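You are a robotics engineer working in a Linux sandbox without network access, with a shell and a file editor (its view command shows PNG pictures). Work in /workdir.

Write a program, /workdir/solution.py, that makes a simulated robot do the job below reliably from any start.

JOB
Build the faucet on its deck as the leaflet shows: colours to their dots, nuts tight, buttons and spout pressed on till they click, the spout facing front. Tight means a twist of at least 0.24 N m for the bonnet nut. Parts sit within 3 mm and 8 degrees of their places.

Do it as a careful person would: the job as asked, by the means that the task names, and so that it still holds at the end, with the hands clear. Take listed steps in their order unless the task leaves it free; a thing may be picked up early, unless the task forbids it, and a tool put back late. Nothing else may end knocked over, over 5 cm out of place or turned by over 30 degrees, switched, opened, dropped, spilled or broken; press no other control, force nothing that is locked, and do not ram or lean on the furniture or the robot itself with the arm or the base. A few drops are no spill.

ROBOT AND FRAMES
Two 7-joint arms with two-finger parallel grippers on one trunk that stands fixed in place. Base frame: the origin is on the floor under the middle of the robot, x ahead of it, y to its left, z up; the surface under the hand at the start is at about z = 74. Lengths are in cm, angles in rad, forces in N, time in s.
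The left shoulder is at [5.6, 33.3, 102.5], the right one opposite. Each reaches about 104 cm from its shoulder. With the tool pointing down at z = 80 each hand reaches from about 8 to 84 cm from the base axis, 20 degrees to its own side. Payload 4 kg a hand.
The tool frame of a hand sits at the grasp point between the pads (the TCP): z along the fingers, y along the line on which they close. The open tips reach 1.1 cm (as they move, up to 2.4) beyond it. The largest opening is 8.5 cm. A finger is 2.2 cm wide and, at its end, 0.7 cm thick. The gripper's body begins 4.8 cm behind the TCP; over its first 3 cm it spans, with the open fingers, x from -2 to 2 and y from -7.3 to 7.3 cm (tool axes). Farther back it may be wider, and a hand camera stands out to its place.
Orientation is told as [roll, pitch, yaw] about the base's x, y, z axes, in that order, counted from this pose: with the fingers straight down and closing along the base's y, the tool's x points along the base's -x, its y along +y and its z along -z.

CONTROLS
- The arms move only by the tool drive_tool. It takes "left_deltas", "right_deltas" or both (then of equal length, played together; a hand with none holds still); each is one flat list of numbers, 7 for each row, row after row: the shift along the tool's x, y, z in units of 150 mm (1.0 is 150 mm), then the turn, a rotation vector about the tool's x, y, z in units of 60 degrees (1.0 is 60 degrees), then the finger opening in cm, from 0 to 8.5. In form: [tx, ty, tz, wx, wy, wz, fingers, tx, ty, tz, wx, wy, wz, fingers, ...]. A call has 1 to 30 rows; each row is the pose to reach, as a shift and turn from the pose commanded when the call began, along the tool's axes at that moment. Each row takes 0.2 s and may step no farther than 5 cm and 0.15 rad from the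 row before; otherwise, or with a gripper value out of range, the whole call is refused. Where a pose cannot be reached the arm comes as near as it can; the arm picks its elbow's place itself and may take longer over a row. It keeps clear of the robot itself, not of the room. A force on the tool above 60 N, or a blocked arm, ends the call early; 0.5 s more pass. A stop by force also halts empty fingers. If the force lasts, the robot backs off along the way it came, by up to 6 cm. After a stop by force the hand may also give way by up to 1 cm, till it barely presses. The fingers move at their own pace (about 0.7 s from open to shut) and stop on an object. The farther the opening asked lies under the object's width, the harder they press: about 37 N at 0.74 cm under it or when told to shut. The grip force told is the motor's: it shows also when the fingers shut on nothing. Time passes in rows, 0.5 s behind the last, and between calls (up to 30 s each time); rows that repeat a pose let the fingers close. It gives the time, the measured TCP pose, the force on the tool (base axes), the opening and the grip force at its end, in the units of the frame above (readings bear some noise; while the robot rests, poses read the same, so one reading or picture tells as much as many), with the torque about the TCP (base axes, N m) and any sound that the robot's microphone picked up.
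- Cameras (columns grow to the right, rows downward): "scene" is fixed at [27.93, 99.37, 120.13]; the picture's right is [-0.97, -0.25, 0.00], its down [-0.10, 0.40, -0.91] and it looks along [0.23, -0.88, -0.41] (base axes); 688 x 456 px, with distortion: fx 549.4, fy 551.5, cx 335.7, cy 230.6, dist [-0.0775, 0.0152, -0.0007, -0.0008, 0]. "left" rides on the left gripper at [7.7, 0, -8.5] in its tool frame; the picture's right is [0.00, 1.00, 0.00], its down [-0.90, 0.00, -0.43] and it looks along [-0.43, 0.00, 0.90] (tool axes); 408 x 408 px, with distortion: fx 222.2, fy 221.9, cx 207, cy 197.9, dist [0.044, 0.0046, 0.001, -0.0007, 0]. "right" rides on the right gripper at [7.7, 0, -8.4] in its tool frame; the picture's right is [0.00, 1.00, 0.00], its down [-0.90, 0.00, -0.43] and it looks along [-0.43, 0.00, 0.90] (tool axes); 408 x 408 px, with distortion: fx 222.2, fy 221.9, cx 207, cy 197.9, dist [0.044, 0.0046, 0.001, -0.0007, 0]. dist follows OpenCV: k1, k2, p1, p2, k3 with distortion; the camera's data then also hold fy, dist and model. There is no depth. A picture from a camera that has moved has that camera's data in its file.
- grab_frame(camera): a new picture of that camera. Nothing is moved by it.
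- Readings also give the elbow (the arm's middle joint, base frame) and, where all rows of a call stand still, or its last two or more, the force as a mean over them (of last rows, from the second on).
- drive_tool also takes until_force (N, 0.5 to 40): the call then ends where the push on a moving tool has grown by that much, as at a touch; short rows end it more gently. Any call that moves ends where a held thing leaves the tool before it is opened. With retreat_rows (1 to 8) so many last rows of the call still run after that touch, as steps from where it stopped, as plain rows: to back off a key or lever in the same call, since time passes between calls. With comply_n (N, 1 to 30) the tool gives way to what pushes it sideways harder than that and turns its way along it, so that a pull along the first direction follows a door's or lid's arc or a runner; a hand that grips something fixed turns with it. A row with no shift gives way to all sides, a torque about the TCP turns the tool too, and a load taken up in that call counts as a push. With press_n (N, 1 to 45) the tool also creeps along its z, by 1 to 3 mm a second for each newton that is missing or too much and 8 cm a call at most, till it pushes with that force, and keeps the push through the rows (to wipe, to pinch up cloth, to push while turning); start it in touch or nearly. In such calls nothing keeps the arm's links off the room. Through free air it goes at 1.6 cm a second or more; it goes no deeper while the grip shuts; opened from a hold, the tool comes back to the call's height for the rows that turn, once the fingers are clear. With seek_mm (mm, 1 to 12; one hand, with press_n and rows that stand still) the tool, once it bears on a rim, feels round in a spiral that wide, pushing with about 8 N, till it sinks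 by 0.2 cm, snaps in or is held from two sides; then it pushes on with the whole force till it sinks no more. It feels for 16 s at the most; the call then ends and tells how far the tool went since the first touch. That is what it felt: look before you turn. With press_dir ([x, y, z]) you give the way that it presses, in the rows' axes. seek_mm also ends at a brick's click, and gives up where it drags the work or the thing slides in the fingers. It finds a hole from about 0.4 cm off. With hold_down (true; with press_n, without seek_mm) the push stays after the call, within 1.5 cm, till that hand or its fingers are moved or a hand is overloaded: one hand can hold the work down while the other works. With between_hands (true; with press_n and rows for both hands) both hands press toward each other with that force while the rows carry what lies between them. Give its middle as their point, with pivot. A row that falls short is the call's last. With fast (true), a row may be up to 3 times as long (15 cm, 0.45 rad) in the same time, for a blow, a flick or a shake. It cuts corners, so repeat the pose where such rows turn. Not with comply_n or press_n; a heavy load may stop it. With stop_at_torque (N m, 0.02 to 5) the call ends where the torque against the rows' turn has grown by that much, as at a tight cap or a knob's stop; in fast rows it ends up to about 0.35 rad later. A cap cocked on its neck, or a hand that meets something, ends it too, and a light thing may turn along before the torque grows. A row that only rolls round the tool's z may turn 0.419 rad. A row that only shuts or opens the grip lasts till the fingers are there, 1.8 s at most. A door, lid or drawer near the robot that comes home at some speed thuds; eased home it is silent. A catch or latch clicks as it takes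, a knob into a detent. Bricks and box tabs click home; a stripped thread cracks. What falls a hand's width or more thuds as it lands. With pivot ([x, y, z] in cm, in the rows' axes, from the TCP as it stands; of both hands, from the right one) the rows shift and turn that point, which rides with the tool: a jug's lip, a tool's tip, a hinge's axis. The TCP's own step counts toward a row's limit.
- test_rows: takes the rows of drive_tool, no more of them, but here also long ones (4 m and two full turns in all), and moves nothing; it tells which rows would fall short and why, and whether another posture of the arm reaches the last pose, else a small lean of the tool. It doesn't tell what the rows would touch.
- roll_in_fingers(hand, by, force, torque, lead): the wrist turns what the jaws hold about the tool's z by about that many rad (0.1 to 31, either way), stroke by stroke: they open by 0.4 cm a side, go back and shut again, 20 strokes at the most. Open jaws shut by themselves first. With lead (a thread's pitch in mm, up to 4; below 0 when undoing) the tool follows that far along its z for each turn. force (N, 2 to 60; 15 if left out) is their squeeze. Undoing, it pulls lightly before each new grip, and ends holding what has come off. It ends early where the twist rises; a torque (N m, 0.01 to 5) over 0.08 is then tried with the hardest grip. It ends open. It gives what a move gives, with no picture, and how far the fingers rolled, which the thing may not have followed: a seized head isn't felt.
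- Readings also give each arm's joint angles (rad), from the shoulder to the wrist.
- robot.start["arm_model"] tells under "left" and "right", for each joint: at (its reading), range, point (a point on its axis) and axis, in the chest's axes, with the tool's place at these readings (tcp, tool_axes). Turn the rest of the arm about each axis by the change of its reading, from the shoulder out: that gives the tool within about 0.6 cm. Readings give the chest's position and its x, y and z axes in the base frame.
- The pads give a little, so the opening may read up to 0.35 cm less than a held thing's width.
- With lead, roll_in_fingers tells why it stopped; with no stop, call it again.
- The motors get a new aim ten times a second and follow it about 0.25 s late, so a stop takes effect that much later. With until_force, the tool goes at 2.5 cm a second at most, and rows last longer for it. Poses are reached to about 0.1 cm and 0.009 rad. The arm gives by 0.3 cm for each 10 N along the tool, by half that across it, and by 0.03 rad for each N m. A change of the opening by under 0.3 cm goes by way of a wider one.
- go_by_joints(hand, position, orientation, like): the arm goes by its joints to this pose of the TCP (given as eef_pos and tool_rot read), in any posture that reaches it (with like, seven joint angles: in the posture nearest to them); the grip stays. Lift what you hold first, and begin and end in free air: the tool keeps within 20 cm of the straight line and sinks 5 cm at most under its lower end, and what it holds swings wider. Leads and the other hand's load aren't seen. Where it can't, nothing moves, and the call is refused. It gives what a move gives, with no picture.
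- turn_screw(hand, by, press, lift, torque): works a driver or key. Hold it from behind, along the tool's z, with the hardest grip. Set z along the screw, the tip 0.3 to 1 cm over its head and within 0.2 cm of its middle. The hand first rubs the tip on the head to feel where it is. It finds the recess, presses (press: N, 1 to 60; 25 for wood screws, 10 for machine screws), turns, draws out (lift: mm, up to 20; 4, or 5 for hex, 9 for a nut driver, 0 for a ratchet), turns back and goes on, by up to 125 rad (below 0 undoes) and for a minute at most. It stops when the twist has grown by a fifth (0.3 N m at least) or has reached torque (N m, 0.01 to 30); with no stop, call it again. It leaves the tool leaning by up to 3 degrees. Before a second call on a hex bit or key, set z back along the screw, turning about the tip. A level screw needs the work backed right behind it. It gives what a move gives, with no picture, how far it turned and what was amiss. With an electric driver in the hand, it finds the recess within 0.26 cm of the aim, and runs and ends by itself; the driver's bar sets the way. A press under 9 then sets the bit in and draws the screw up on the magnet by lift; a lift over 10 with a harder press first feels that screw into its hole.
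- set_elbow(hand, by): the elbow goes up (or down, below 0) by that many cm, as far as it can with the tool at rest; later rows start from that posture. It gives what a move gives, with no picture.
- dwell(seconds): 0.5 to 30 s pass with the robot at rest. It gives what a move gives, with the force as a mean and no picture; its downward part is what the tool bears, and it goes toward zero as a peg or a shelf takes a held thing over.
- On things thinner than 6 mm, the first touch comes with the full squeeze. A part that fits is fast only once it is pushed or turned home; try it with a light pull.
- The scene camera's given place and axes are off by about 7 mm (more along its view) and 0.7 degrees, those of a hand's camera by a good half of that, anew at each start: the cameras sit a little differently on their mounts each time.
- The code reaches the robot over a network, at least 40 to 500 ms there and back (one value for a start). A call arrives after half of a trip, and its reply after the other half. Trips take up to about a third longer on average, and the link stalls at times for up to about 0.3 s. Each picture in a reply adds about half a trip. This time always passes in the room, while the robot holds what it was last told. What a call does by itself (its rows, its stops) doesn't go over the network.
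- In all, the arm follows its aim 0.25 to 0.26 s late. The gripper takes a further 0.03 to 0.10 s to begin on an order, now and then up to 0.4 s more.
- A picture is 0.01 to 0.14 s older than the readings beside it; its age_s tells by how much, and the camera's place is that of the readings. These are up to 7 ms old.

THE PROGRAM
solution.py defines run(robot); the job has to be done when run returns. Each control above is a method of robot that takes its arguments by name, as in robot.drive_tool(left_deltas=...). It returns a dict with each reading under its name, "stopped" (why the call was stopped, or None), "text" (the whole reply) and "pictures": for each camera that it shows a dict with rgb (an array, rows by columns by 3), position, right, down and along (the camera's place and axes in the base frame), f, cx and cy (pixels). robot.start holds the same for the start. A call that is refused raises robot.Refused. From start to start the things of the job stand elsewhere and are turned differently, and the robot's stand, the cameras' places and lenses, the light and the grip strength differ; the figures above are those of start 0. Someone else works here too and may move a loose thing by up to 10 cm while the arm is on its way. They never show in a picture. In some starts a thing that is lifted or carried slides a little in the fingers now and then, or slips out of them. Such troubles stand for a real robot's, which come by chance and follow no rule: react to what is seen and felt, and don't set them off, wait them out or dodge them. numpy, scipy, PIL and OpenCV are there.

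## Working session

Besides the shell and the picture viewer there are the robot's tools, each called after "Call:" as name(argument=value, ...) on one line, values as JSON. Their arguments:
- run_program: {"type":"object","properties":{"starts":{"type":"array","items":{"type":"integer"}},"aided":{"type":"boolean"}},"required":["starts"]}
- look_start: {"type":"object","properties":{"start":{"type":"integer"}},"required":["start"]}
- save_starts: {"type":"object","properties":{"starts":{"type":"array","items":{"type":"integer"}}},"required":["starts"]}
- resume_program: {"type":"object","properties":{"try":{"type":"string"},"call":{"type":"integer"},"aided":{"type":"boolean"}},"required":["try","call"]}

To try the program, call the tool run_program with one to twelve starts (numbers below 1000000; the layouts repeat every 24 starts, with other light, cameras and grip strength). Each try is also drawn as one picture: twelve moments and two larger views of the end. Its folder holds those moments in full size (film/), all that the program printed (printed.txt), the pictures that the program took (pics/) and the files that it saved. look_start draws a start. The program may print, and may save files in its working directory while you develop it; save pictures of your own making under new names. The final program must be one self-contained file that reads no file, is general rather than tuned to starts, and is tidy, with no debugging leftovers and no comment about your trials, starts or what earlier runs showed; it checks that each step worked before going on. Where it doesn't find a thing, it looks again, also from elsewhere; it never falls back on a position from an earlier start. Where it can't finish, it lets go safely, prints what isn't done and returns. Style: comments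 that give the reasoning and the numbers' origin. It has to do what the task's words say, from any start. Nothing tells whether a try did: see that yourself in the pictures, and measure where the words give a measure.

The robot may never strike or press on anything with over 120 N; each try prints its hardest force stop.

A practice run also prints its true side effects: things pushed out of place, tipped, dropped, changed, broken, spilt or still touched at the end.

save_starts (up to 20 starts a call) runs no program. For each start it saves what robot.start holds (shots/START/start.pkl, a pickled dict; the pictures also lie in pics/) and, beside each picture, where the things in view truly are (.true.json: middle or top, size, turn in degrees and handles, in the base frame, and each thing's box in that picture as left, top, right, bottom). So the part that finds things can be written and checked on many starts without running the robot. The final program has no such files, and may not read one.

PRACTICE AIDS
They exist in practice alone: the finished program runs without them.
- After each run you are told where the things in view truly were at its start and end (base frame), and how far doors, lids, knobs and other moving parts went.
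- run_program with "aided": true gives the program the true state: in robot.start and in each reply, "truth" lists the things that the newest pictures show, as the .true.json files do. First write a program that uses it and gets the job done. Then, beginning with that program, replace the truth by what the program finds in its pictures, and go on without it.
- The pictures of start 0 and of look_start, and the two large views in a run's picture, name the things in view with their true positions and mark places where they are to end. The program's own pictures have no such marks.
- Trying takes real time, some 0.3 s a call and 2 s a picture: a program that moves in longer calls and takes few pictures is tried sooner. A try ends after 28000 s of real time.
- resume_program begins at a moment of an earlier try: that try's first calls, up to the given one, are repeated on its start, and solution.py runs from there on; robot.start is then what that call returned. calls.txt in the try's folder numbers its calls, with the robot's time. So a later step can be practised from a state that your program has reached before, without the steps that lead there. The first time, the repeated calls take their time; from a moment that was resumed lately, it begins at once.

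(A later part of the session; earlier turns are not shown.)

```bash
cd /workdir && cat src/c_view.py src/d_find.py
```

```text
# -------------------------------------------------------------------------------- pictures

def tip_reach(opening):
    """How far the finger ends lie beyond the TCP: 1.1 open, 2.4 shut, on links 5.7 long."""
    return np.sqrt(5.715 ** 2 - (opening / 2 - 0.55) ** 2) - 3.28


def mat_colour(images):
    """Log colour of the green mat, the white balance for all of one camera's pictures."""
    logs = np.vstack([log_colour(rgb)[:200:3, ::3].reshape(-1, 3) for rgb in images])
    green = logs[(logs[:, 0] < -0.02) & (logs[:, 1] < 0.02) & (logs[:, 2] > 3.5)]
    if len(green) < 500:
        raise GiveUp("the bench is not in view")
    return np.median(green, 0)


def log_colour(rgb):
    logs = np.log(cv2.GaussianBlur(np.asarray(rgb, np.float32), (0, 0), 0.6) + 8)
    return np.dstack([logs[..., 0] - logs[..., 1], logs[..., 2] - logs[..., 1], logs[..., 1]])


class Camera:
    """A hand camera: its nominal mount, the error of that mount, and the mat's colour in it."""

    def __init__(self, picture, tool_pos, tool_axes):
        axes = np.array([picture["right"], picture["down"], picture["along"]], float).T
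        self.mount_pos = (np.array(picture["position"]) - tool_pos) @ tool_axes
        self.mount_axes = tool_axes.T @ Rotation.from_matrix(axes).as_matrix()
        self.error = np.zeros(6)   # shift and turn, in the camera's own axes
        self.mat = mat_colour([picture["rgb"]])


class View:
    """One picture of a hand camera, with the geometry and the colour classes read from it.

    Its place is taken from the tool's readings, so that what is seen and what is gripped share one frame.
    """

    def __init__(self, picture, camera, opening, tool_pos, tool_axes):
        self.camera, self.opening, self.tool_pos, self.tool_axes = camera, opening, tool_pos, tool_axes
        self.rgb = np.asarray(picture["rgb"], np.uint8)
        self.brightness = float(np.median(np.sqrt(self.rgb[:200:2, ::2] + 6.0)))
        self.size = np.array(self.rgb.shape[1::-1])
        self.focal = np.array([picture["f"], picture.get("fy", picture["f"])], float)
        self.centre = np.array([picture["cx"], picture["cy"]], float)
        self.dist = np.array(picture.get("dist", np.zeros(5)), float)
        self.refresh()

    def refresh(self):
        """Take over the camera's present calibration."""
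        camera, axes = self.camera, self.tool_axes @ self.camera.mount_axes
        self.eye = self.tool_pos + self.tool_axes @ camera.mount_pos + axes @ camera.error[:3]
        self.axes = axes @ turn(camera.error[3:])
        self._tints = None

    def pixels(self, points):
        return self.project(*np.moveaxis(np.asarray(points, float), -1, 0))

    def project(self, *place):
        """The pixels of points given as x, y and z apart, so that a grid needs no array of its points."""
        x, y, depth = (sum((place[k] - float(self.eye[k])) * float(axis[k]) for k in range(3)) for axis in self.axes.T)
        x, y = (np.clip(q / np.maximum(depth, 1e-3), -2, 2) for q in (x, y))
        (k1, k2, p1, p2), (fx, fy), (cx, cy) = self.dist[:4].tolist(), self.focal.tolist(), self.centre.tolist()
        rr = x * x + y * y
        grow = 1 + rr * (k1 + k2 * rr) + 2 * (p1 * y + p2 * x)
        return np.stack([(x * grow + p2 * rr) * fx + cx, (y * grow + p1 * rr) * fy + cy], -1)

    def rays(self, pixels):
        lens = np.array([[self.focal[0], 0, self.centre[0]], [0, self.focal[1], self.centre[1]], [0, 0, 1]])
        q = cv2.undistortPoints(np.array(pixels, float).reshape(-1, 1, 2), lens, self.dist).reshape(-1, 2)
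        return np.c_[q, np.ones(len(q))] @ self.axes.T

    def on_level(self, pixels, z):
        rays = self.rays(pixels)
        return self.eye + rays * ((z - self.eye[2]) / np.minimum(rays[:, 2], -0.05))[:, None]

    def behind_gripper(self, points, margin):
        """Whether the sight of each point crosses the fingers, their links or the palm."""
        eye = (self.eye - self.tool_pos) @ self.tool_axes
        sight = (points - self.tool_pos) @ self.tool_axes - eye
        half, tip = self.opening / 2, tip_reach(self.opening)
        hidden = np.zeros(len(points), bool)
        for x in (2.0, 1.12, 0.4, -0.4, -1.12, -2.0):
            t = (x - eye[0]) / np.minimum(sight[:, 0], -1e-6)
            y, z = np.abs(eye[1] + t * sight[:, 1]), eye[2] + t * sight[:, 2]
            back = tip - z
            gap = np.interp(z, [-7.3, tip - 4.4], [0.6, half]) - margin
            flank = half + 1.5 + 1.3 * np.maximum(back - 3.2, 0) + margin
            begins = -margin if abs(x) < 2 else 3.7 - margin
            hidden |= (t < 1) & (((back > begins) & (y > gap) & (y < flank)) | (z < margin - 4.8))
        return hidden

    def shows(self, points, margin=0.1):
        uv = self.pixels(points)
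        return (uv > 3).all(-1) & (uv < self.size - 4).all(-1) & ~self.behind_gripper(points, margin)

    @property
    def tints(self):
        """Soft maps (0 to 255) of the colour classes, and of where the gripper leaves the view free.

        Against the mat, in logs of red/green and blue/green: grey lies at (0.17, 0.11),
        red at (0.95, 0), blue at (-0.1, 0.55), wood at (0.39, -0.26), brass at (0.37, -0.52).
        """
        if self._tints is None:
            a, b, level = np.moveaxis(log_colour(self.rgb) - self.camera.mat.astype(np.float32), -1, 0)
            cols, rows = np.meshgrid(np.arange(1.5, self.size[0], 4), np.arange(1.5, self.size[1], 4))
            far = self.eye + 100 * self.rays(np.c_[cols.ravel(), rows.ravel()])
            covered = self.behind_gripper(far, 0.3).reshape(cols.shape).astype(np.float32)
            free = (cv2.resize(covered, tuple(self.size)) < 0.25).astype(np.float32)
            mat = ramp(np.hypot(a, b), 0.15, 0.09)
            # Shadows of the arms darken whole stretches, so brightness counts against the mat nearby.
            small = cv2.resize(np.dstack([mat * free * level, mat * free]), (34, 34), interpolation=cv2.INTER_AREA)
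            small = cv2.resize(cv2.GaussianBlur(small, (0, 0), 2.5), tuple(self.size))
            level = level - small[..., 0] / (small[..., 1] + 0.02)
            red = ramp(a, 0.45, 0.62) * ramp(b, -0.35, -0.22)
            warm = ramp(b, -0.1, -0.2) * (1 - red)
            grey = ramp(np.hypot(a - 0.18, b - 0.11), 0.17, 0.11) * ramp(a + 0.6 * b, 0.09, 0.16)
            tints = dict(
                free=free, mat=mat, red=red, blue=ramp(b - a, 0.25, 0.4), warm=warm, grey=grey,
                wood=warm * ramp(b, -0.46, -0.38), pale=ramp(level, -0.5, -0.2) * warm,
                white=grey * ramp(level, 0.12, 0.3), paper=(1 - mat) * ramp(level, -0.2, 0.0),
                dark=ramp(np.hypot(a - 0.2, b - 0.1), 0.22, 0.15) * ramp(level, -0.1, -0.3),
                black=ramp(level, -0.9, -1.25))
            self._tints = {name: (255 * tint).astype(np.uint8) for name, tint in tints.items()}
        return self._tints

    def sample(self, tint, uv):
        """A tint (0 to 1) at a table of pixels, and how far each is in free view."""
        value, free = (cv2.remap(self.tints[name], uv.astype(np.float32), None, cv2.INTER_LINEAR) / np.float32(255)
                       for name in (tint, "free"))
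        return value * free, free

    def edge_strength(self, uv, normal):
        """0 to 1 for an edge across each normal; it saturates, so that glints do not outweigh the rest."""
        low = np.clip(uv.min((0, 1)).astype(int) - 4, 0, self.size - 8)
        high = np.clip(uv.max((0, 1)).astype(int) + 5, low + 8, self.size)
        image = np.sqrt(self.rgb[low[1]:high[1], low[0]:high[0]].astype(np.float32) + 6) / self.brightness
        image = cv2.GaussianBlur(cv2.resize(image, None, fx=2, fy=2, interpolation=cv2.INTER_CUBIC), (0, 0), 1.1)
        uv = 2 * (uv - low.astype(np.float32)) + 0.5
        gx, gy = (cv2.remap(cv2.Sobel(image, cv2.CV_32F, *order) / 4, uv, None, cv2.INTER_LINEAR)
                  for order in ((1, 0), (0, 1)))
        nx, ny = normal[:, :1].astype(np.float32), normal[:, 1:].astype(np.float32)
        across, lengthwise = gx * nx + gy * ny, gy * nx - gx * ny
        g = np.sqrt(np.einsum("...c,...c", across, across)) - 0.7 * np.sqrt(np.einsum("...c,...c", lengthwise, lengthwise))
        g = np.maximum(g, 0)
        return g / (g + 0.08)


def slide(direction, span):
    """A freedom for fit: a shift by up to span."""
    return np.r_[direction, 0, 0, 0] * span


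def spin(axis, span):
    """A freedom for fit: a turn by up to span."""
    return np.r_[0, 0, 0, axis] * span


def on_table(span):
    return [slide(EX, span), slide(EY, span)]


def search_rounds(count):
    """The rounds of a search over count freedoms: (moves as shares of their spans, span left for the next)."""
    if count > 4:   # a full grid would be too large
        moves = np.random.default_rng(0).normal(0, 0.5, (6, 400, count))
        return [(np.vstack([np.zeros(count), some]), 0.6) for some in moves]
    return [(np.array(list(itertools.product(np.linspace(-1, 1, 2 * n + 1), repeat=count))), 1.3 / n)
            for n in ((15, 12, 6, 4)[count - 1], 3, 3, 3)]


def edges_in_view(view, shape, pos, axes):
    """A shape's edge points that a picture shows, their pixels, and the edges' normals in the picture."""
    points, along = seen_edges(shape, (view.eye - pos) @ axes)
    points, along = points @ axes.T + pos, along @ axes.T
    free = view.shows(points)
    uv = view.pixels(points[free])
    tangent = unit(view.pixels(points[free] + 0.01 * along[free]) - uv)
    return points[free], uv, np.c_[-tangent[:, 1], tangent[:, 0]]


def fit(views, shape, pos, axes, freedoms, pivot=None):
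    """Move a shape within its freedoms till its edges lie on the pictures' edges.

    Returns place, axes and mean edge strength.
    """
    pos, freedoms = np.array(pos, float), np.array(freedoms, float)
    pivot = pos if pivot is None else pivot
    quality = 0.0
    for grid, shrink in search_rounds(len(freedoms)):
        total, count = np.zeros(len(grid)), 0
        for view in views:
            points, uv, normal = edges_in_view(view, shape, pos, axes)
            if len(points) < 8:
                continue
            flows = np.array([view.pixels(points + 0.1 * (f[:3] + np.cross(f[3:], points - pivot))) - uv
                              for f in freedoms]) / 0.1
            for k in range(0, len(grid), 700):
                moved = (uv + np.einsum("gf,fpc->gpc", grid[k:k + 700], flows)).astype(np.float32)
                total[k:k + 700] += view.edge_strength(moved, normal).sum(1)
            count += len(points)
        if not count:
            break
        best = np.argmax(total - 1e-6 * (grid ** 2).sum(1))
        move, quality = grid[best] @ freedoms, total[best] / count
        pos, pivot = turn(move[3:]) @ (pos - pivot) + pivot + move[:3], pivot + move[:3]
        axes = turn(move[3:]) @ axes
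        freedoms = freedoms * shrink
    return pos, axes, quality


# --------------------------------------------------------------------------------- finding

class Plan:
    """A grid over a stretch of the bench, onto which the pictures are laid, level by level."""
    CELL = 0.2

    def __init__(self, views, low, high):
        self.views, self.low = views, np.array(low[:2], float)
        self.x, self.y = np.meshgrid(*(np.arange(low[k], high[k], self.CELL) for k in (0, 1)), indexing="ij")

    def tint(self, name, z):
        """The weighted sum of a tint over the views, and the sum of the weights."""
        total, weights = np.zeros((2, *self.x.shape), np.float32)
        for view in self.views:
            # Sights flatter than 48 degrees from upright show more of a part's flank than of its top.
            reach = 1.1 * (view.eye[2] - z)
            low, high = (np.clip((view.eye[:2] + r - self.low) / self.CELL, 0, self.x.shape).astype(int)
                         for r in (-reach, reach))
            if (high > low).all():
                x, y = self.x[low[0]:high[0], :1].astype(np.float32), self.y[:1, low[1]:high[1]].astype(np.float32)
                value, free = view.sample(name, view.project(x, y, float(z)))
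                weight = ramp(np.hypot(x - float(view.eye[0]), y - float(view.eye[1])), float(reach), 0.4 * float(reach))
                total[low[0]:high[0], low[1]:high[1]] += weight * value
                weights[low[0]:high[0], low[1]:high[1]] += weight * free
        return total, weights

    def ring(self, name, z, inner, outer, lobes=0):
        """Mean of a tint on a ring round each cell; with lobes, that harmonic of it (complex)."""
        n = int(np.ceil(outer / self.CELL))
        x, y = np.mgrid[-n:n + 1, -n:n + 1] * self.CELL
        ring = ((np.hypot(x, y) >= inner - 0.01) & (np.hypot(x, y) <= outer + 0.01)).astype(np.float32)
        ring /= ring.sum()
        total, weights = self.tint(name, z)
        weights = cv2.filter2D(weights, -1, ring)
        if lobes:
            wave = ring * np.exp(1j * lobes * np.arctan2(y, x))
            total = cv2.filter2D(total, -1, wave.real) + 1j * cv2.filter2D(total, -1, wave.imag)
        else:
            total = cv2.filter2D(total, -1, ring)
        return total / np.maximum(weights, 1e-3), weights > 0.05

    def likeness(self, zones, colour, floor):
        """How well each cell matches the zones (0 to 1), and a cross's yaw there."""
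        shares, yaw = [], np.zeros_like(self.x)
        for name, z, inner, outer in zones:
            if name == "cross":
                wave, known = self.ring("grey", floor + z, inner, outer, lobes=4)
                share, yaw = np.minimum(np.abs(wave) / 0.17, 1), np.angle(wave) / 4
            else:
                tint = name.lstrip("-").replace("own", colour or "")
                share, known = self.ring(tint, floor + z, inner, outer)
                share = 1 - share if name[0] == "-" else share
            shares.append(np.clip(share, 0, 1) * known)
        return np.prod(shares, 0) ** (2 / len(shares)), yaw

    def covered(self, outline):
        mask = np.zeros(self.x.shape, np.uint8)
        cv2.fillConvexPoly(mask, np.round((outline[:, 1::-1] - self.low[::-1]) / self.CELL).astype(np.int32), 1)
        return mask > 0

    def peaks(self, zones, colour, floor, allowed, count, least):
        """The best matching places: (likeness, position, yaw)."""
        score, yaw = self.likeness(zones, colour, floor)
        score = score * allowed
        found = []
        while len(found) < count and score.max() > least:
            k = np.unravel_index(np.argmax(score), score.shape)
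            found.append((float(score[k]), np.array([self.x[k], self.y[k], floor]), float(yaw[k])))
            score[np.hypot(self.x - self.x[k], self.y - self.y[k]) < 2.5] = 0
        return found


def facing(views, pos, count=3):
    """The views that look most steeply down on a place."""
    usable = [v for v in views if v.shows(np.array([pos]), 0.3)[0]]
    return sorted(usable, key=lambda v: apart(v.eye, pos) / (v.eye[2] - pos[2]))[:count]


def measure(views, thing, span):
    """Fit a standing part to the pictures.  Returns the fitted part and the strength of its edges."""
    freedoms = on_table(span)
    if thing.kind in (HANDLE, SPOUT):
        freedoms.append(spin(UP, 0.15))
    if thing.kind is SPOUT:
        freedoms.append(spin(thing.axes[:, 1], 0.05))   # it leans on its peg
    pos, axes, quality = fit(views, thing.kind.shape, thing.pos, thing.axes, freedoms)
    return Thing(thing.kind, thing.colour, pos, axes), quality


def candidates(plan, kind, colour, floor, allowed, count):
    """Parts of one kind in the plan, as (score, part); colours and edges must both agree."""
    found = []
    for likeness, pos, yaw in plan.peaks(kind.zones, colour, floor, allowed, count, 0.15):
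        views = facing(plan.views, pos + kind.height * UP)
        thing, quality = measure(views, Thing(kind, colour, pos, turn(yaw * UP)), 0.6)
        found.append((likeness * quality, thing))
    return found


def find_dot(views, colour, near=None):
    """A coloured dot on the deck's grey top: (likeness, position), or None."""
    low, high = BENCH if near is None else (near[:2] - 4, near[:2] + 4)
    zones = [("own", 0, 0, 0.5), ("grey", 0, 1.0, 1.25)]
    found = [peak[:2] for view in views for peak in Plan([view], low, high).peaks(zones, colour, DECK_TOP, 1, 1, 0.4)]
    return max(found, key=lambda peak: peak[0], default=None)


@dataclass
class Deck:
    pos: np.ndarray   # the foot of the middle post
    yaw: float        # of its x, which points to the back
    sides: dict       # for each dot's colour, +1 on the left or -1 on the right

    def at(self, x, y, z):
        return np.r_[(self.pos + turn(self.yaw * UP) @ [x, y, 0])[:2], z]

    def outline(self):
        return rectangle(self.at(0, DECK_MIDDLE_Y, TABLE), self.yaw, (-DECK_HALF[0], DECK_HALF[0]), DECK_HALF[1])


def rectangle(origin, yaw, x_range, half_y):
    (near, far), y = x_range, half_y
    return origin + np.array([(near, -y, 0), (far, -y, 0), (far, y, 0), (near, y, 0)]) @ turn(yaw * UP).T


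def find_deck(views):
    """The deck from its two dots, which lie 20.4 apart along its front."""
    red, blue = (find_dot(views, colour) for colour in ("red", "blue"))
    if red is None or blue is None or abs(apart(red[1], blue[1]) - 2 * VALVE_Y) > 2.5:
        return None
    side = 1 if red[1][1] > blue[1][1] else -1
    left = side * (red[1] - blue[1])
    yaw = np.arctan2(-left[0], left[1])
    return Deck((red[1] + blue[1]) / 2 - DOT_X * heading(yaw), yaw, {"red": side, "blue": -side})


DOT, VALVE_RIM, HOLE = flat(0.7), flat(1.03, 1.35), flat(1.41)


def calibrate(views, deck):
    """Solve for both cameras' mount errors and the deck's place, from the deck's known marks.

    First the dots alone, found by colour however far off; then, twice, all marks by their edges.
    Returns the median misfit in pixels.
    """
    cameras = list({id(v.camera): v.camera for v in views}.values())
    dots = [(DOT, (DOT_X, side * VALVE_Y, DECK_TOP), 1.0, colour) for colour, side in deck.sides.items()]
    rims = [(VALVE_RIM, (0, side * VALVE_Y, VALVE_TOP), 0.5, None) for side in (1, -1)]
    for marks in [dots] + 2 * [dots + rims + [(HOLE, (0, HOLE_Y, DECK_TOP), 0.7, None)]]:
        sightings = []
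        for view, (shape, place, weight, colour) in itertools.product(views, marks):
            pos = deck.at(*place)
            if marks is dots:
                dot = find_dot([view], colour, pos)
                if dot is None:
                    continue
                pos = dot[1]
            rim = circle(pos, shape[0].rings[-1][0] + 0.2, 8)
            if view.shows(rim, 0.3).all() and apart(view.eye, pos) < 1.1 * (view.eye[2] - pos[2]):
                pos, _, quality = fit([view], shape, pos, np.eye(3), on_table(0.4))
                if quality > 0.35:
                    sightings.append((view, place, view.pixels(pos), weight))
        if min(sum(s[0].camera is camera for s in sightings) for camera in cameras) < 4:
            return np.inf

        def misfit(x):
            deck.pos[:2], deck.yaw = x[:2], x[2]
            for k, camera in enumerate(cameras):
                camera.error = x[3 + 6 * k:9 + 6 * k].copy()
            for view in views:
                view.refresh()
            # The mounts are told to be off by some 0.4 cm and 0.007 rad; a mark reads to 0.15 px.
            prior = [camera.error * 0.15 / np.repeat([0.4, 0.007], 3) for camera in cameras]
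            return np.concatenate([w * (v.pixels(deck.at(*place)) - uv) for v, place, uv, w in sightings] + prior)

        guess = np.concatenate([deck.pos[:2], [deck.yaw]] + [camera.error for camera in cameras])
        best = least_squares(misfit, guess, loss="soft_l1", f_scale=0.2, x_scale="jac")
        left_over = np.median(np.abs(misfit(best.x)))
    return left_over


def find_leaflet(views, deck):
    """Middle of the leaflet's lower edge and its yaw: paper just within its outline, mat just outside."""
    across = np.linspace(1 - LEAFLET_HALF, LEAFLET_HALF - 1, 14)
    ends = [(side, z) for side in (-1, 1) for z in (0.5, 1, 1.5, 2, 3, 4, 5)]
    inner = np.array([(0.5 * LEAFLET_LEAN, y, 0.5) for y in across]
                     + [(z * LEAFLET_LEAN, side * (LEAFLET_HALF - 0.5), z) for side, z in ends])
    outer = np.array([(-0.9, y, 0) for y in across] + [(z - 0.5, side * (LEAFLET_HALF + 1.0), 0) for side, z in ends])
    best, spans = np.r_[deck.at(22, 2.5, 0)[:2], 0], np.array([12, 14, 0.24])   # it stands behind the gaskets
    for per_side in (12, 4):
        grid = best + spans * np.array(list(itertools.product(np.linspace(-1, 1, 2 * per_side + 1), repeat=3)))
        cos, sin = np.cos(grid[:, 2:]), np.sin(grid[:, 2:])
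        score = 1
        for tint, q in (("paper", inner), ("mat", outer)):
            points = np.dstack([grid[:, :1] + cos * q[:, 0] - sin * q[:, 1], grid[:, 1:2] + sin * q[:, 0] + cos * q[:, 1],
                                TABLE + q[:, 2] + 0 * cos])
            total, seen = np.sum([view.sample(tint, view.pixels(points)) for view in facing_region(views, best[:2], 42)], 0)
            score = score * (total / np.maximum(seen, 0.5)).mean(1)
        good = score >= score.max() - 0.01
        best, spans = grid[good].mean(0) if per_side == 4 else grid[np.argmax(score)], spans * 1.5 / per_side
    return np.r_[best[:2], TABLE], best[2], float(score.max())


def facing_region(views, pos, radius):
    return [view for view in views if apart(view.eye, pos) < radius] or views


def outlines(plan, mask):
    """The patches of a mask over a plan, largest first, as (area, convex outline on the table)."""
    found = cv2.findContours(mask.astype(np.uint8), cv2.RETR_EXTERNAL, cv2.CHAIN_APPROX_SIMPLE)[0]
    hulls = [cv2.convexHull(outline) for outline in found]
    return sorted(((cv2.contourArea(hull) * plan.CELL ** 2,
                    np.c_[plan.low + plan.CELL * hull[:, 0, ::-1], np.full(len(hull), TABLE)]) for hull in hulls),
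                  key=lambda patch: -patch[0])


def patches(plan, tint, z, closing):
    """Where a tint prevails: specks under 0.8 cm are dropped and gaps under closing are bridged."""
    total, weights = plan.tint(tint, z)
    mask = cv2.morphologyEx((total > 0.4 * weights + 0.01).astype(np.uint8), cv2.MORPH_OPEN, np.ones((5, 5), np.uint8))
    return cv2.morphologyEx(mask, cv2.MORPH_CLOSE, np.ones((2 * int(closing / plan.CELL / 2) + 1,) * 2, np.uint8))


def depth_inside(outline, pos):
    """How far a place lies inside an outline; below 0 outside."""
    return cv2.pointPolygonTest(outline[:, :2].astype(np.float32), (float(pos[0]), float(pos[1])), True)


def find_spout(views, near, span):
    """The standing spout near a place: grey along its bend and not beside it.  Returns (score, part)."""
    line = spout_line(np.linspace(0, PI, 11))
    offsets = np.arange(-span, span + 0.1, 0.6)
    grid = np.array(list(itertools.product(offsets + near[0], offsets + near[1], np.arange(0, 2 * PI, PI / 24))))
    cos, sin = np.cos(grid[:, 2:]), np.sin(grid[:, 2:])
    views = facing(views, np.r_[near[:2], TABLE + 10], 4)
    if not views:
        return 0.0, None

    def share(tint, q):
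        points = np.dstack([grid[:, :1] + cos * q[:, 0] - sin * q[:, 1], grid[:, 1:2] + sin * q[:, 0] + cos * q[:, 1],
                            HOLDER_TOP + q[:, 2] + 0 * cos])
        total, seen = np.sum([view.sample(tint, view.pixels(points)) for view in views], 0)
        return (total / np.maximum(seen, 0.5)).mean(1)

    holder = np.array([(x, y, 0) for x in (-2, 0, 2.5, 5, 7) for y in (-2, 2)], float)
    score = (share("grey", line) * (1 - share("grey", np.vstack([line[3:8] + 1.8 * EY, line[3:8] - 1.8 * EY])))
             * (0.3 + share("warm", holder)))
    x, y, yaw = grid[np.argmax(score)]
    spout, quality = measure(views, Thing(SPOUT, None, np.array([x, y, HOLDER_TOP]), turn(yaw * UP)), 0.6)
    return float(score.max() * quality), spout
```

```bash
cd /workdir && cat t_stray2.py t_stray.py t_held.py wrapper_drop.py summ.py show.sh ed.py
```

```text
from t_stray import *
import cv2; cv2.setNumThreads(1)
def places(b,V,lost,radius):
    room=b.room(); c=lost.middle
    g=np.array(list(itertools.product(np.arange(-radius,radius,0.25),repeat=2)))
    g=g[np.hypot(*g.T)<radius]; P=np.c_[g+c[:2],np.zeros(len(g))]
    P[:,2]=room.tops(P,0); return P,room
def coloured(V,lost,P):
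    tint=lost.kind.tint.replace('own',lost.colour or '')
    ring=np.vstack([circle(z*UP,r,6) for r,z in ((0.3,0.8),(min(lost.kind.radius,2.6)*0.8,0.6),(1.0,2.0))])
    t,s=np.sum([v.sample(tint,v.pixels(P[:,None]+ring)) for v in V],0).sum(2)
    return t/np.maximum(s,len(ring))>0.2
if __name__=='__main__':
  k,m=int(sys.argv[1]),int(sys.argv[2]); sel=[int(x) for x in sys.argv[3:]]
  for i,f in enumerate(FILES):
    if i%m!=k or (sel and i not in sel): continue
    b,V,lost,T=case(f); t0=time.process_time()
    far=T is not None and apart(T['centre'],lost.middle)>11
    if far: lost.pos[:2]=T['centre'][:2]+np.array([3,3])
    P,room=places(b,V,lost,12); P=P[(P[:,2]<DECK_TOP+0.6)&coloured(V,lost,P)]
    sites=[b.deck.at(0,y,DECK_TOP+1) for y in (VALVE_Y,0,-VALVE_Y) if apart(b.deck.at(0,y,0),lost.middle)<4]
    credit=lambda t:(0.75 if t.kind.tint=='grey' and depth_inside(b.deck.outline(),t.middle)>-1 else 1)*(0.9 if t.axes[2,2]<-0.7 else 1)*all(np.linalg.norm(t.middle-o.middle)>1 for o in b.loose+b.mounted)
    R=find_fallen(V,lost,room,P,sites,credit)
    if not R: print(i,lost.name,'nothing'); continue
    s,th=R[0]; tilt=np.degrees(np.arccos(np.clip(th.axes[2,2],-1,1)))
    other=[r for r in R if apart(r[1].middle,th.middle)>1.5]; flip=[r for r in R if apart(r[1].middle,th.middle)<1.5 and r[1].axes[:,2]@th.axes[:,2]<0]
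    print(i,lost.kind.name.split()[-1],'%.2f'%s,'other %.2f flip %.2f'%(other[0][0] if other else 0,flip[0][0] if flip else 0),'err',T and th.middle-T['centre'],'tilt %d/%s'%(tilt,T and T['tilt']),'far' if far else '','%ds'%(time.process_time()-t0),flush=True)
    pickle.dump([(s,t.pos,t.axes) for s,t in R],open(f'/tmp/stray{i}.pkl','wb'))
from replay import *
KS={k.name:k for k in [k for k,c,n in KIT]+[SPOUT]}
def th_(t): return Thing(KS[t[0]],*t[1:])
def case(f):
    D=pickle.load(open(f,'rb')); run=f.rsplit('/',1)[0]; V=[]
    for n in range(D['range'][0],D['range'][1]+1):
        try: d=pickle.load(open(f'{run}/p{n:04d}.pkl','rb'))
        except FileNotFoundError: continue
        c=Camera.__new__(Camera); c.mount_pos,c.mount_axes=d['mount']; c.error=d['error']; c.mat=d['mat']
        v=mkview(d,c); v.truth=d['truth']; V.append(v)
    b=Job.__new__(Job); b.deck=Deck(*D['deck']); b.leaflet,b.mat,b.fixtures,b.pedestals=D['leaflet'],D['mat'],D['fixtures'],D['pedestals']
    b.loose=[th_(t) for t in D['loose']]; b.mounted=[th_(t) for t in D['mounted']]; lost=th_(D['lost'])
    T=[t for v in V for t in v.truth if lost.name.replace('red ','').replace('blue ','') in t['name'] and (lost.colour or '') in t['name'] and not(lost.kind is SPOUT and 'flange' in t['name'])]
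    T=[t for t in T if all(apart(t['centre'],o.pos)>0.7 or o.kind is not lost.kind for o in b.loose+b.mounted)]
    T=sorted(T,key=lambda t:apart(t['centre'],lost.pos))
    return b,V,lost,(T[0] if T else None)
FILES=sorted(glob.glob('runs/019*/drop*.pkl'))
if __name__=='__main__':
    ims=[]
    for i,f in enumerate(FILES):
        b,V,lost,T=case(f)
        if T is None: print(i,f,lost.name,'no truth'); continue
        if T['tilt']<3 and T['foot_top_z'][0]<74.2: continue
        c=np.array(T['centre']); v=facing(V,c,1)
        if not v: print(i,'unseen'); continue
        im=crop(cv2.resize(v[0].rgb[:,:,::-1].copy(),None,fx=2,fy=2,interpolation=cv2.INTER_CUBIC),v[0],c,85).copy()
        cv2.putText(im,f"{i} {lost.kind.name.split()[-1]} {T['tilt']}",(2,12),0,0.45,(0,255,255)); ims.append(im)
    ims+=[0*ims[0]]*(-len(ims)%9)
    cv2.imwrite('v/a.png',np.vstack([np.hstack(ims[k:k+9]) for k in range(0,len(ims),9)]))
from replay import *
KS={k.name:k for k in [k for k,c,n in KIT]+[SPOUT]}
def cases(pats,tag):
    for run in sorted(sum((glob.glob(f'runs/{a}*') for a in pats),[])):
        for m in re.finditer(r'#(\d+) held '+tag,open(run+'/log.txt').read()):
            n=int(m.group(1)); d=pickle.load(open(f'{run}/p{n:04d}.pkl','rb'))
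            c=Camera.__new__(Camera); c.mount_pos,c.mount_axes=d['mount']; c.error=d['error']; c.mat=d['mat']
            v=mkview(d,c); nm,col,p,a=d['held']; th=Thing(KS[nm],col,p,a).carried(v.tool_pos,v.tool_axes)
            cen=th.pos+th.axes[:,2]*th.kind.height/2
            T=[t for t in d['truth'] or [] if nm in t['name'] and np.linalg.norm(np.array(t['centre'])-cen)<4]
            yield run,n,v,th,(np.array(T[0]['centre'])-cen if T else None),(T[0]['tilt'] if T else None)
if __name__=='__main__':
    R={}
    for run,n,v,th,e,tilt in cases(('012','013','015'),'gripped'):
        if e is None or tilt>10: continue
        y=v.tool_axes[:,1]; x=unit(np.cross(UP,y)); x*=np.sign(x@v.tool_axes[:,0])
        p,a,q=fit([v],th.kind.shape,th.pos,th.axes,[slide(x,0.35)])
        p2,a,q2=fit([v],th.kind.shape,th.pos,th.axes,[slide(x,0.35),slide(y,0.2)])
        R.setdefault(th.kind.name,[]).append((e@x,e@y,e[2],e@x-(p-th.pos)@x,e@x-(p2-th.pos)@x,(p2-th.pos)@y,q,q2))
    print('kind: true x,y,z | x after 1-dof | x after 2-dof | fitted y | q q2')
    for k,r in R.items(): r=np.array(r); print('%-15s'%k,len(r),'mean',r.mean(0),'sd',r.std(0)[:6],'minq',r[:,6:].min(0))
import sys,os
sys.path.insert(0,'/workdir')
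import cv2; cv2.setNumThreads(1)
import dev, faucet as F, numpy as np, pickle
from faucet import *
from dev import log
def drops(robot):
    j=F.Job(robot); j.explore(); steps=leaflet_steps(j.deck.sides); rng=np.random.default_rng(int(abs(j.deck.pos[1])*100))
    def state(): return dict(deck=(j.deck.pos,j.deck.yaw,j.deck.sides),leaflet=j.leaflet,mat=j.mat,fixtures=j.fixtures,pedestals=j.pedestals,loose=[(t.kind.name,t.colour,t.pos,t.axes) for t in j.loose],mounted=[(t.kind.name,t.colour,t.pos,t.axes) for t in j.mounted])
    for k,step in enumerate(steps):
        try:
            if k==0: j.mount(step); continue
            parts=[t for t in j.loose if (t.kind,t.colour)==(step.kind,step.colour) and j.plan_step(t,step)]
            if not parts: continue
            th=parts[0]; carry=j.approach(th,lambda p:j.plan_step(p,step)); j.pick(th,carry); arm=carry.arm
            goal=j.goal(step); above=j.holding_pose(arm,np.r_[goal.pos[:2],j.rim(step)+0.7],carry.put.bearing)
            body=gripper_points(arm.read('width'))
            way=j.room().route(arm.aim,above,np.vstack([body,arm.held.surface()]),0)
            poses=[arm.aim]
            for g in [way[0]]+way: poses+=poses[-1].toward(g,3.5)
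            poses=poses[1:]; n=int(rng.integers(min(4,len(poses)-1),len(poses)))
            poses=(poses+2*poses[-1:])[:n+2][:30]
            rows=[]; o,A=arm.aim.pos,arm.aim.axes
            for i,p in enumerate(poses):
                rows+=[*((p.pos-o)@A/15),*(Rotation.from_matrix(A.T@p.axes).as_rotvec()/(PI/3)),arm.opening if i<len(poses)-2 else step.kind.width+1.5]
            arm.call('drive_tool',**{arm.hand+'_deltas':[float(x) for x in rows]}); arm.aim=arm.pose(); arm.opening=step.kind.width+1.5
            lost=arm.load(); arm.held=None; first=dev.State.n
            arm.move(arm.aim.shifted(8*UP),step=2.0)
            for dx,dy in ((-7,-7),(2,-7),(2,7),(-7,7)):
                j.picture(arm,np.r_[lost.pos[:2]+(dx,dy),TABLE+27],0.0,LOOKING_DOWN)
            T=[t for t in dev.State.truth if step.kind.name in t['name'] and (step.colour or '') in t['name']]
            T=sorted(T,key=lambda t:apart(t['centre'],lost.pos))[:1]
            log('!drop',lost.name,lost.pos,[(np.array(t['centre'])[:2]-lost.pos[:2],t['tilt'],t['foot_top_z']) for t in T],arm.heard); arm.heard=''
            pickle.dump(dict(state(),lost=(lost.kind.name,lost.colour,lost.pos,lost.axes),range=(first,dev.State.n),true=T),open('drop%02d.pkl'%k,'wb'))
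            for t in T: j.fixtures=j.fixtures+[(circle(np.array(t['centre']),max(t['size'])/2),t['foot_top_z'][1])]
        except Trouble as e:
            log('!trouble',e)
            for a in j.arms:
                if a.held: j.set_down(a,j.free_spots(a.load(),a.load().pos)[0],a.aim.bearing)
def run(robot): dev.run(robot,drops)
import sys,re,glob
def summ(d,full=False):
    out=[];seeks=[]
    for l in open(d+'/log.txt'):
        l=l.rstrip().replace('array','').replace('np.float64','')
        m=re.match(r' *([\d.]+) #(\d+) (.*)',l)
        if not m: out.append(l); continue
        t,n,s=m.groups(); keep=False
        if s.startswith(('PRINT','CRASH','press','!')): keep=True
        if s.startswith('missing') and s!='missing []': keep=True
        if s.startswith('END'): keep=True
        if s.startswith('calibration'): keep=float(s.split()[1])>0.12; s=s[:20]
        if s.startswith('sight'):
            v=re.search(r'\[(.*?)\]',s); sc=float(re.search(r' (2\.5|12) ([\d.]+)',s).group(2))
            keep=sc<0.3 or not v or max(abs(float(x)) for x in v.group(1).split())>0.4
        if s.startswith('held'):
            a=float(re.search(r'across (\S+)',s).group(1)); v=re.search(r'true \[\(+\[(.*?)\]\), (\d+)',s)
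            keep=abs(a)>0.3 or bool(v and (max(abs(float(x)) for x in v.group(1).split(','))>0.3 or int(v.group(2))>3))
        if s.startswith('after'):
            v=re.search(r'true \[\(+\[(.*?)\]\), (\d+)',s); keep=bool(v and (max(abs(float(x)) for x in v.group(1).split(','))>0.25 or int(v.group(2))>2))
        if s.startswith('plan'): keep=s.endswith('None')
        if s.startswith('  .'):
            if 'seek_mm' in s: seeks.append(n)
            keep=bool(re.search(r"thud|pop|crack|reach|block|above 60|left the tool",s))
            s=re.sub(r' j \[.*?\]','',s)
        if s.startswith('roll'): keep='torque' in s and not 16<float(s.split()[1])<22
        if keep: out.append(f'{t} #{n} {s[:230]}')
    print('==',d,'seeks',len(seeks)); print('\n'.join(out))
for a in sys.argv[1:]:
    for d in sorted(glob.glob(f'runs/{a}*'),key=lambda d:int(d.split('start')[1])): summ(d)
show () 
{ 
    awk -v a=$2 -v b=$3 '{n=substr($2,2)+0; if(n>=a&&n<=b)print}' runs/$1/log.txt | sed 's/array//g; s/np.float64//g; s/ j \[[^]]*\]//' | cut -c1-${4:-230}
}
def sub(f,a,b):
    f='/workdir/'+f; s=open(f).read(); assert s.count(a)==1,(f,s.count(a),a); open(f,'w').write(s.replace(a,b))
def between(f,a,b,new):
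    f='/workdir/'+f; s=open(f).read(); i=s.index(a); j=s.index(b,i) if b else len(s); open(f,'w').write(s[:i]+new+s[j:])
```

```bash
cd /workdir && ls runs | tail -30 | tr '\n' ' '; echo; python3 summ.py 015 | cut -c1-200 | head -120; cat replay.py
```

```text
014_start20 014_start21 014_start22 014_start23 015_start25 015_start26 015_start29 015_start32 015_start33 015_start34 015_start35 015_start36 015_start38 015_start44 016_start33 016_start36 016_start38 016_start44 017_start0 017_start33 017_start38 018_start0 018_start25 018_start38 019_start13 019_start15 019_start16 019_start17 019_start18 019_start21 
== runs/015_start25 seeks 1
96.4 #47 missing [('cartridge', 'blue', 1)]
284.7 #131 held above red cartridge across 0.47 q 0.53 true [(([-0.02, -0.02, -0.04]), 0, -121.0)]
756.0 #272 plan cross handle at the right valve [ 91.46 -28.82  74.  ] None
780.6 #280 PRINT cross handle at the right valve: the jaws did not close on the cross handle
780.6 #280 plan cross handle at the right valve [ 91.55 -28.77  74.  ] None
791.6 #286 PRINT cross handle at the right valve: the jaws did not close on the cross handle
791.6 #286 plan cross handle at the right valve [ 91.58 -28.77  74.  ] None
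802.7 #292 PRINT cross handle at the right valve: the jaws did not close on the cross handle
802.7 #292 PRINT NOT DONE cross handle at the right valve
930.4 #357 press 10 [60.44  7.5  79.89] snap
985.2 #391 PRINT done
1007.3 #397 END cpu 28.521047402999997
== runs/015_start26 seeks 2
101.9 #47 missing [('cartridge', 'blue', 1), ('valve cover', None, 2)]
158.1 #66 missing [('valve cover', None, 1)]
765.1 #239 roll 22.479999999999997 the twist at the wrist rose to the torque asked for [ 0.04  0.01 -0.11]
766.9 #240 PRINT valve cover at the right valve: the part is not in sight
889.3 #297 plan cross handle at the right valve [ 87.05 -37.58  74.  ] None
912.6 #305 PRINT cross handle at the right valve: the jaws did not close on the cross handle
912.6 #305 plan cross handle at the right valve [ 87.05 -37.64  74.  ] None
924.4 #311 PRINT cross handle at the right valve: the jaws did not close on the cross handle
924.4 #311 plan cross handle at the right valve [ 87.04 -37.76  74.  ] None
936.4 #317 PRINT cross handle at the right valve: the jaws did not close on the cross handle
936.4 #317 PRINT NOT DONE cross handle at the right valve
1059.5 #377 held above spout across 0.82 q 0.34 true []
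1087.8 #384 press 10 [57.54 -4.45 79.76] snap
1151.5 #422 PRINT done
1174.0 #428 END cpu 31.880561222
== runs/015_start29 seeks 5
344.0 #146 PRINT bonnet nut at the left valve: the jaws did not close on the bonnet nut
350.8 #148 sight bonnet nut 2.5 0.05 [-1.53  2.71  0.  ] 0.0
350.8 #148 sight bonnet nut 12 0.7 [-1.83  5.09  0.  ] 0.0
648.3 #235 held above blue cartridge across 0.87 q 0.43 true [(([-0.09, -0.03, -0.04]), 0, -5.0)]
868.0 #286 plan cross handle at the right valve [ 89.12 -38.62  74.  ] None
896.4 #296 PRINT cross handle at the right valve: the jaws did not close on the cross handle
896.4 #296 plan cross handle at the right valve [ 89.12 -38.68  74.  ] None
911.3 #303 PRINT cross handle at the right valve: the jaws did not close on the cross handle
911.3 #303 plan cross handle at the right valve [ 89.21 -38.84  74.  ] None
924.9 #309 PRINT cross handle at the right valve: the jaws did not close on the cross handle
924.9 #309 PRINT NOT DONE cross handle at the right valve
1100.0 #388 plan sprayer collar at the sprayer hole [ 87.81 -48.25  74.  ] None
1196.6 #434 PRINT done
1221.3 #440 END cpu 26.532947721
== runs/015_start32 seeks 3
97.4 #47 missing [('cartridge', 'blue', 1)]
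170.6 #72 held gripped gasket across -0.04 q 0.39 true [(([-0.01, -0.01, -0.1 ]), 4, -87.0)]
177.5 #76 held above gasket across 0.04 q 0.59 true [(([-0.08, -0.03, -0.09]), 4, -48.0)]
257.5 #123 held above red cartridge across 0.59 q 0.46 true [(([-0.01, -0.01,  0.01]), 0, -68.0)]
784.7 #278 PRINT blue index button at the right valve: the jaws did not close on the blue index button
787.6 #280 sight blue index button 2.5 0 None None
787.6 #280 sight blue index button 12 0.57 [-0.87 -5.89  0.  ] 0.0
890.8 #337 held gripped spout across 0.50 q 0.35 true []
917.1 #347 press 10 [58.52 -6.46 79.86] snap
927.4 #353 sight sprayer collar 2.5 0.29 [-0.12  0.06  0.  ] 0.0
990.0 #387 PRINT done
1012.4 #393 END cpu 28.178845219
== runs/015_start33 seeks 0
215.2 #89 held gripped gasket across -0.04 q 0.41 true [(([ 0.  , -0.01, -0.1 ]), 4, -86.0)]
222.0 #93 held above gasket across -0.05 q 0.59 true [(([ 0.  ,  0.03, -0.11]), 4, -76.0)]
245.1 #106 held gripped gasket across -0.10 q 0.42 true [(([-0.05, -0.01, -0.12]), 4, -87.0)]
539.2 #160 CRASH Traceback (most recent call last):
  File "/workdir/dev.py", line 56, in run
    try: (fn or F.run)(Wrap(robot))
         ~~~~~~~~~~~~~^^^^^^^^^^^^^
  File "/workdir/faucet.py", line 1446, in run
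    Job(robot).build()
    ~~~~~~~~~~~~~~~~^^
  File "/workdir/faucet.py", line 1432, in build
    self.mount(step)
    ~~~~~~~~~~^^^^^^
  File "/workdir/faucet.py", line 1416, in mount
    self.tighten(part, step)
    ~~~~~~~~~~~~^^^^^^^^^^^^
  File "/workdir/faucet.py", line 1392, in tighten
    raise GiveUp("the nut did not come tight")
faucet.GiveUp: the nut did not come tight

539.2 #160 END cpu 19.48143023
== runs/015_start34 seeks 2
96.2 #47 missing [('cartridge', 'blue', 1), ('valve cover', None, 2)]
263.8 #126 held above red cartridge across 0.68 q 0.49 true [(([ 0.07, -0.08,  0.07]), 0, -27.0)]
902.2 #344 held gripped spout across 0.36 q 0.28 true []
912.5 #349 held above spout across 0.75 q 0.33 true []
927.2 #357 sight sprayer collar 2.5 0.26 [-0.07  0.01  0.  ] 0.0
985.5 #392 PRINT done
1007.0 #398 END cpu 27.553680945
== runs/015_start35 seeks 3
228.5 #111 held gripped gasket across -0.08 q 0.41 true [(([ 0.1 ,  0.01, -0.18]), 5, -97.0)]
238.3 #118 held above gasket across -0.13 q 0.45 true [(([ 0.03,  0.06, -0.12]), 5, -106.0)]
964.6 #410 PRINT done
986.4 #416 END cpu 27.856885376
== runs/015_start36 seeks 7
97.9 #47 missing [('cartridge', 'red', 1)]
712.6 #259 plan cross handle at the right valve [ 84.09 -37.25  74.  ] None
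737.6 #269 PRINT cross handle at the right valve: the jaws did not close on the cross handle
737.6 #269 plan cross handle at the right valve [ 84.16 -37.24  74.  ] None
750.0 #276 PRINT cross handle at the right valve: the jaws did not close on the cross handle
750.0 #276 plan cross handle at the right valve [ 84.34 -37.37  74.  ] None
761.1 #282 PRINT cross handle at the right valve: the jaws did not close on the cross handle
761.1 #282 PRINT NOT DONE cross handle at the right valve
793.2 #298 press 10 [ 59.9  -16.51  84.65]
796.9 #300 press 20 [ 59.89 -16.5   84.39]
801.0 #302 press 30 [ 59.93 -16.51  84.09]
801.0 #302 PRINT blue index button at the right valve: no click was heard
857.0 #331 PRINT swivel bush at the middle post: the jaws did not close on the swivel bush
860.0 #333 sight swivel bush 2.5 0 None None
860.0 #333 sight swivel bush 12 0.8 [ 4.37 -3.33  0.  ] 0.0
869.3 #339 held gripped swivel bush across -0.76 q 0.11 true [(([0.03, 0.03, 0.01]), 0, -105.0)]
947.4 #378 press 10 [59.76 -6.24 79.9 ] snap
1003.3 #398 PRINT sprayer collar at the sprayer hole: the sprayer collar did not go on
1017.7 #406 sight sprayer collar 2.5 0.22 [-0.53 -1.13  0.  ] -2.01
1023.2 #410 held gripped sprayer collar across 0.17 q 0.22 true [(([-0.33, -0.21, -0.5 ]), 90, -36.0)]
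1027.7 #413 held above sprayer collar across 0.47 q 0.26 true [(([-0.31, -0.19, -0.58]), 90, 18.0)]
1054.1 #422 after sprayer collar dz 1.16 q 0.22 [-0.37  0.36] q 0.31 true [(([-0.87,  0.5 ,  1.8 ]), 88, -121.0)]
1067.5 #430 held gripped side sprayer across -0.41 q 0.36 true [(([-0.02, -0.13, -0.01]), 0, 170.0)]
1115.7 #442 PRINT side sprayer at the sprayer hole: the side sprayer did not go on
1130.2 #450 sight side sprayer 2.5 0.49 [-0.42 -0.17  0.  ] -0.35
1136.3 #454 held gripped side sprayer across -0.42 q 0.19 true [(([-0.06, -0.31,  0.  ]), 0, -161.0)]
1141.5 #458 held above side sprayer across -0.37 q 0.25 true [(([-0.02, -0.28,  0.01]), 1, -152.0)]
"""offline: rebuild views from a run's pickles"""
from faucet import *
import faucet as F, pickle, glob, json, sys, time, resource, re
np.set_printoptions(suppress=True,precision=2,linewidth=220)
F.note=lambda *a:None
for n in('dev_chart','dev_look'): setattr(F,n,lambda *a:None)
def mkview(d,c):
    if 'frame' not in d:
        p=d['pic']; A=Rotation.from_matrix(np.array([p['right'],p['down'],p['along']]).T).as_matrix()@c.mount_axes.T
        d['frame']=(p['position']-A@c.mount_pos,A)
    return View(d['pic'],c,d['width'],*d['frame'])
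def load(run,upto=10**9,calibrated=True,lo=0):
    fs=sorted(glob.glob(run+'/p0*.pkl')); cams={}; out=[]
    for f in fs:
        n=int(f[-8:-4])
        if n>upto+250: break
        d=pickle.load(open(f,'rb')); h=d['hand']
        if h not in cams:
            c=cams[h]=Camera.__new__(Camera); c.mount_pos,c.mount_axes=d['mount']; c.error=np.zeros(6)
        cams[h].mat=d['mat']
        if calibrated: cams[h].error=d['error']
        if lo<=n<=upto: out.append((n,d))
    V=[]
    for n,d in out:
        v=mkview(d,cams[d['hand']]); v.n=n; v.d={k:d[k] for k in('truth','held','hand')}; V.append(v)
    return V
def truth(s):
    T={}
    for c in('scene','left','right'):
        for t in json.load(open(f'shots/{s%24}/pics/000_{c}.true.json'))['things']: T[t['name'],tuple(t['centre'])]=t
    return list(T.values())
def draw(view,th,col=(0,255,255),im=None,sc=2):
    if im is None: im=cv2.resize(view.rgb[:,:,::-1].copy(),None,fx=sc,fy=sc,interpolation=cv2.INTER_CUBIC)
    p,a=seen_edges(th.kind.shape,(view.eye-th.pos)@th.axes); p=p@th.axes.T+th.pos
    for u in view.pixels(p[view.shows(p)]): im[int(round(u[1]*sc+(sc-1)/2)),int(round(u[0]*sc+(sc-1)/2))]=col
    return im
def crop(im,view,pos,r,sc=2):
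    u=(view.pixels(pos)*sc).astype(int); im=cv2.copyMakeBorder(im,r,r,r,r,0); u=np.clip(u,0,408*sc-1)
    return im[u[1]:u[1]+2*r,u[0]:u[0]+2*r]
if __name__=='__main__':
    V=load('runs/013_start3',45); t=time.process_time(); b=Bench.__new__(Bench); b.loose=[];b.mounted=[];b.pedestals=[]
    b.deck=find_deck(V[:10]); find_spout(V[10:12],np.array([66,-50,74.]),5.4); b.chart(V[:10]); calibrate(V[:10]+V[12:],b.deck); b.chart(V[:10])
    print(len(b.loose),'cpu',time.process_time()-t,'peak MB',resource.getrusage(resource.RUSAGE_SELF).ru_maxrss/1024)
```

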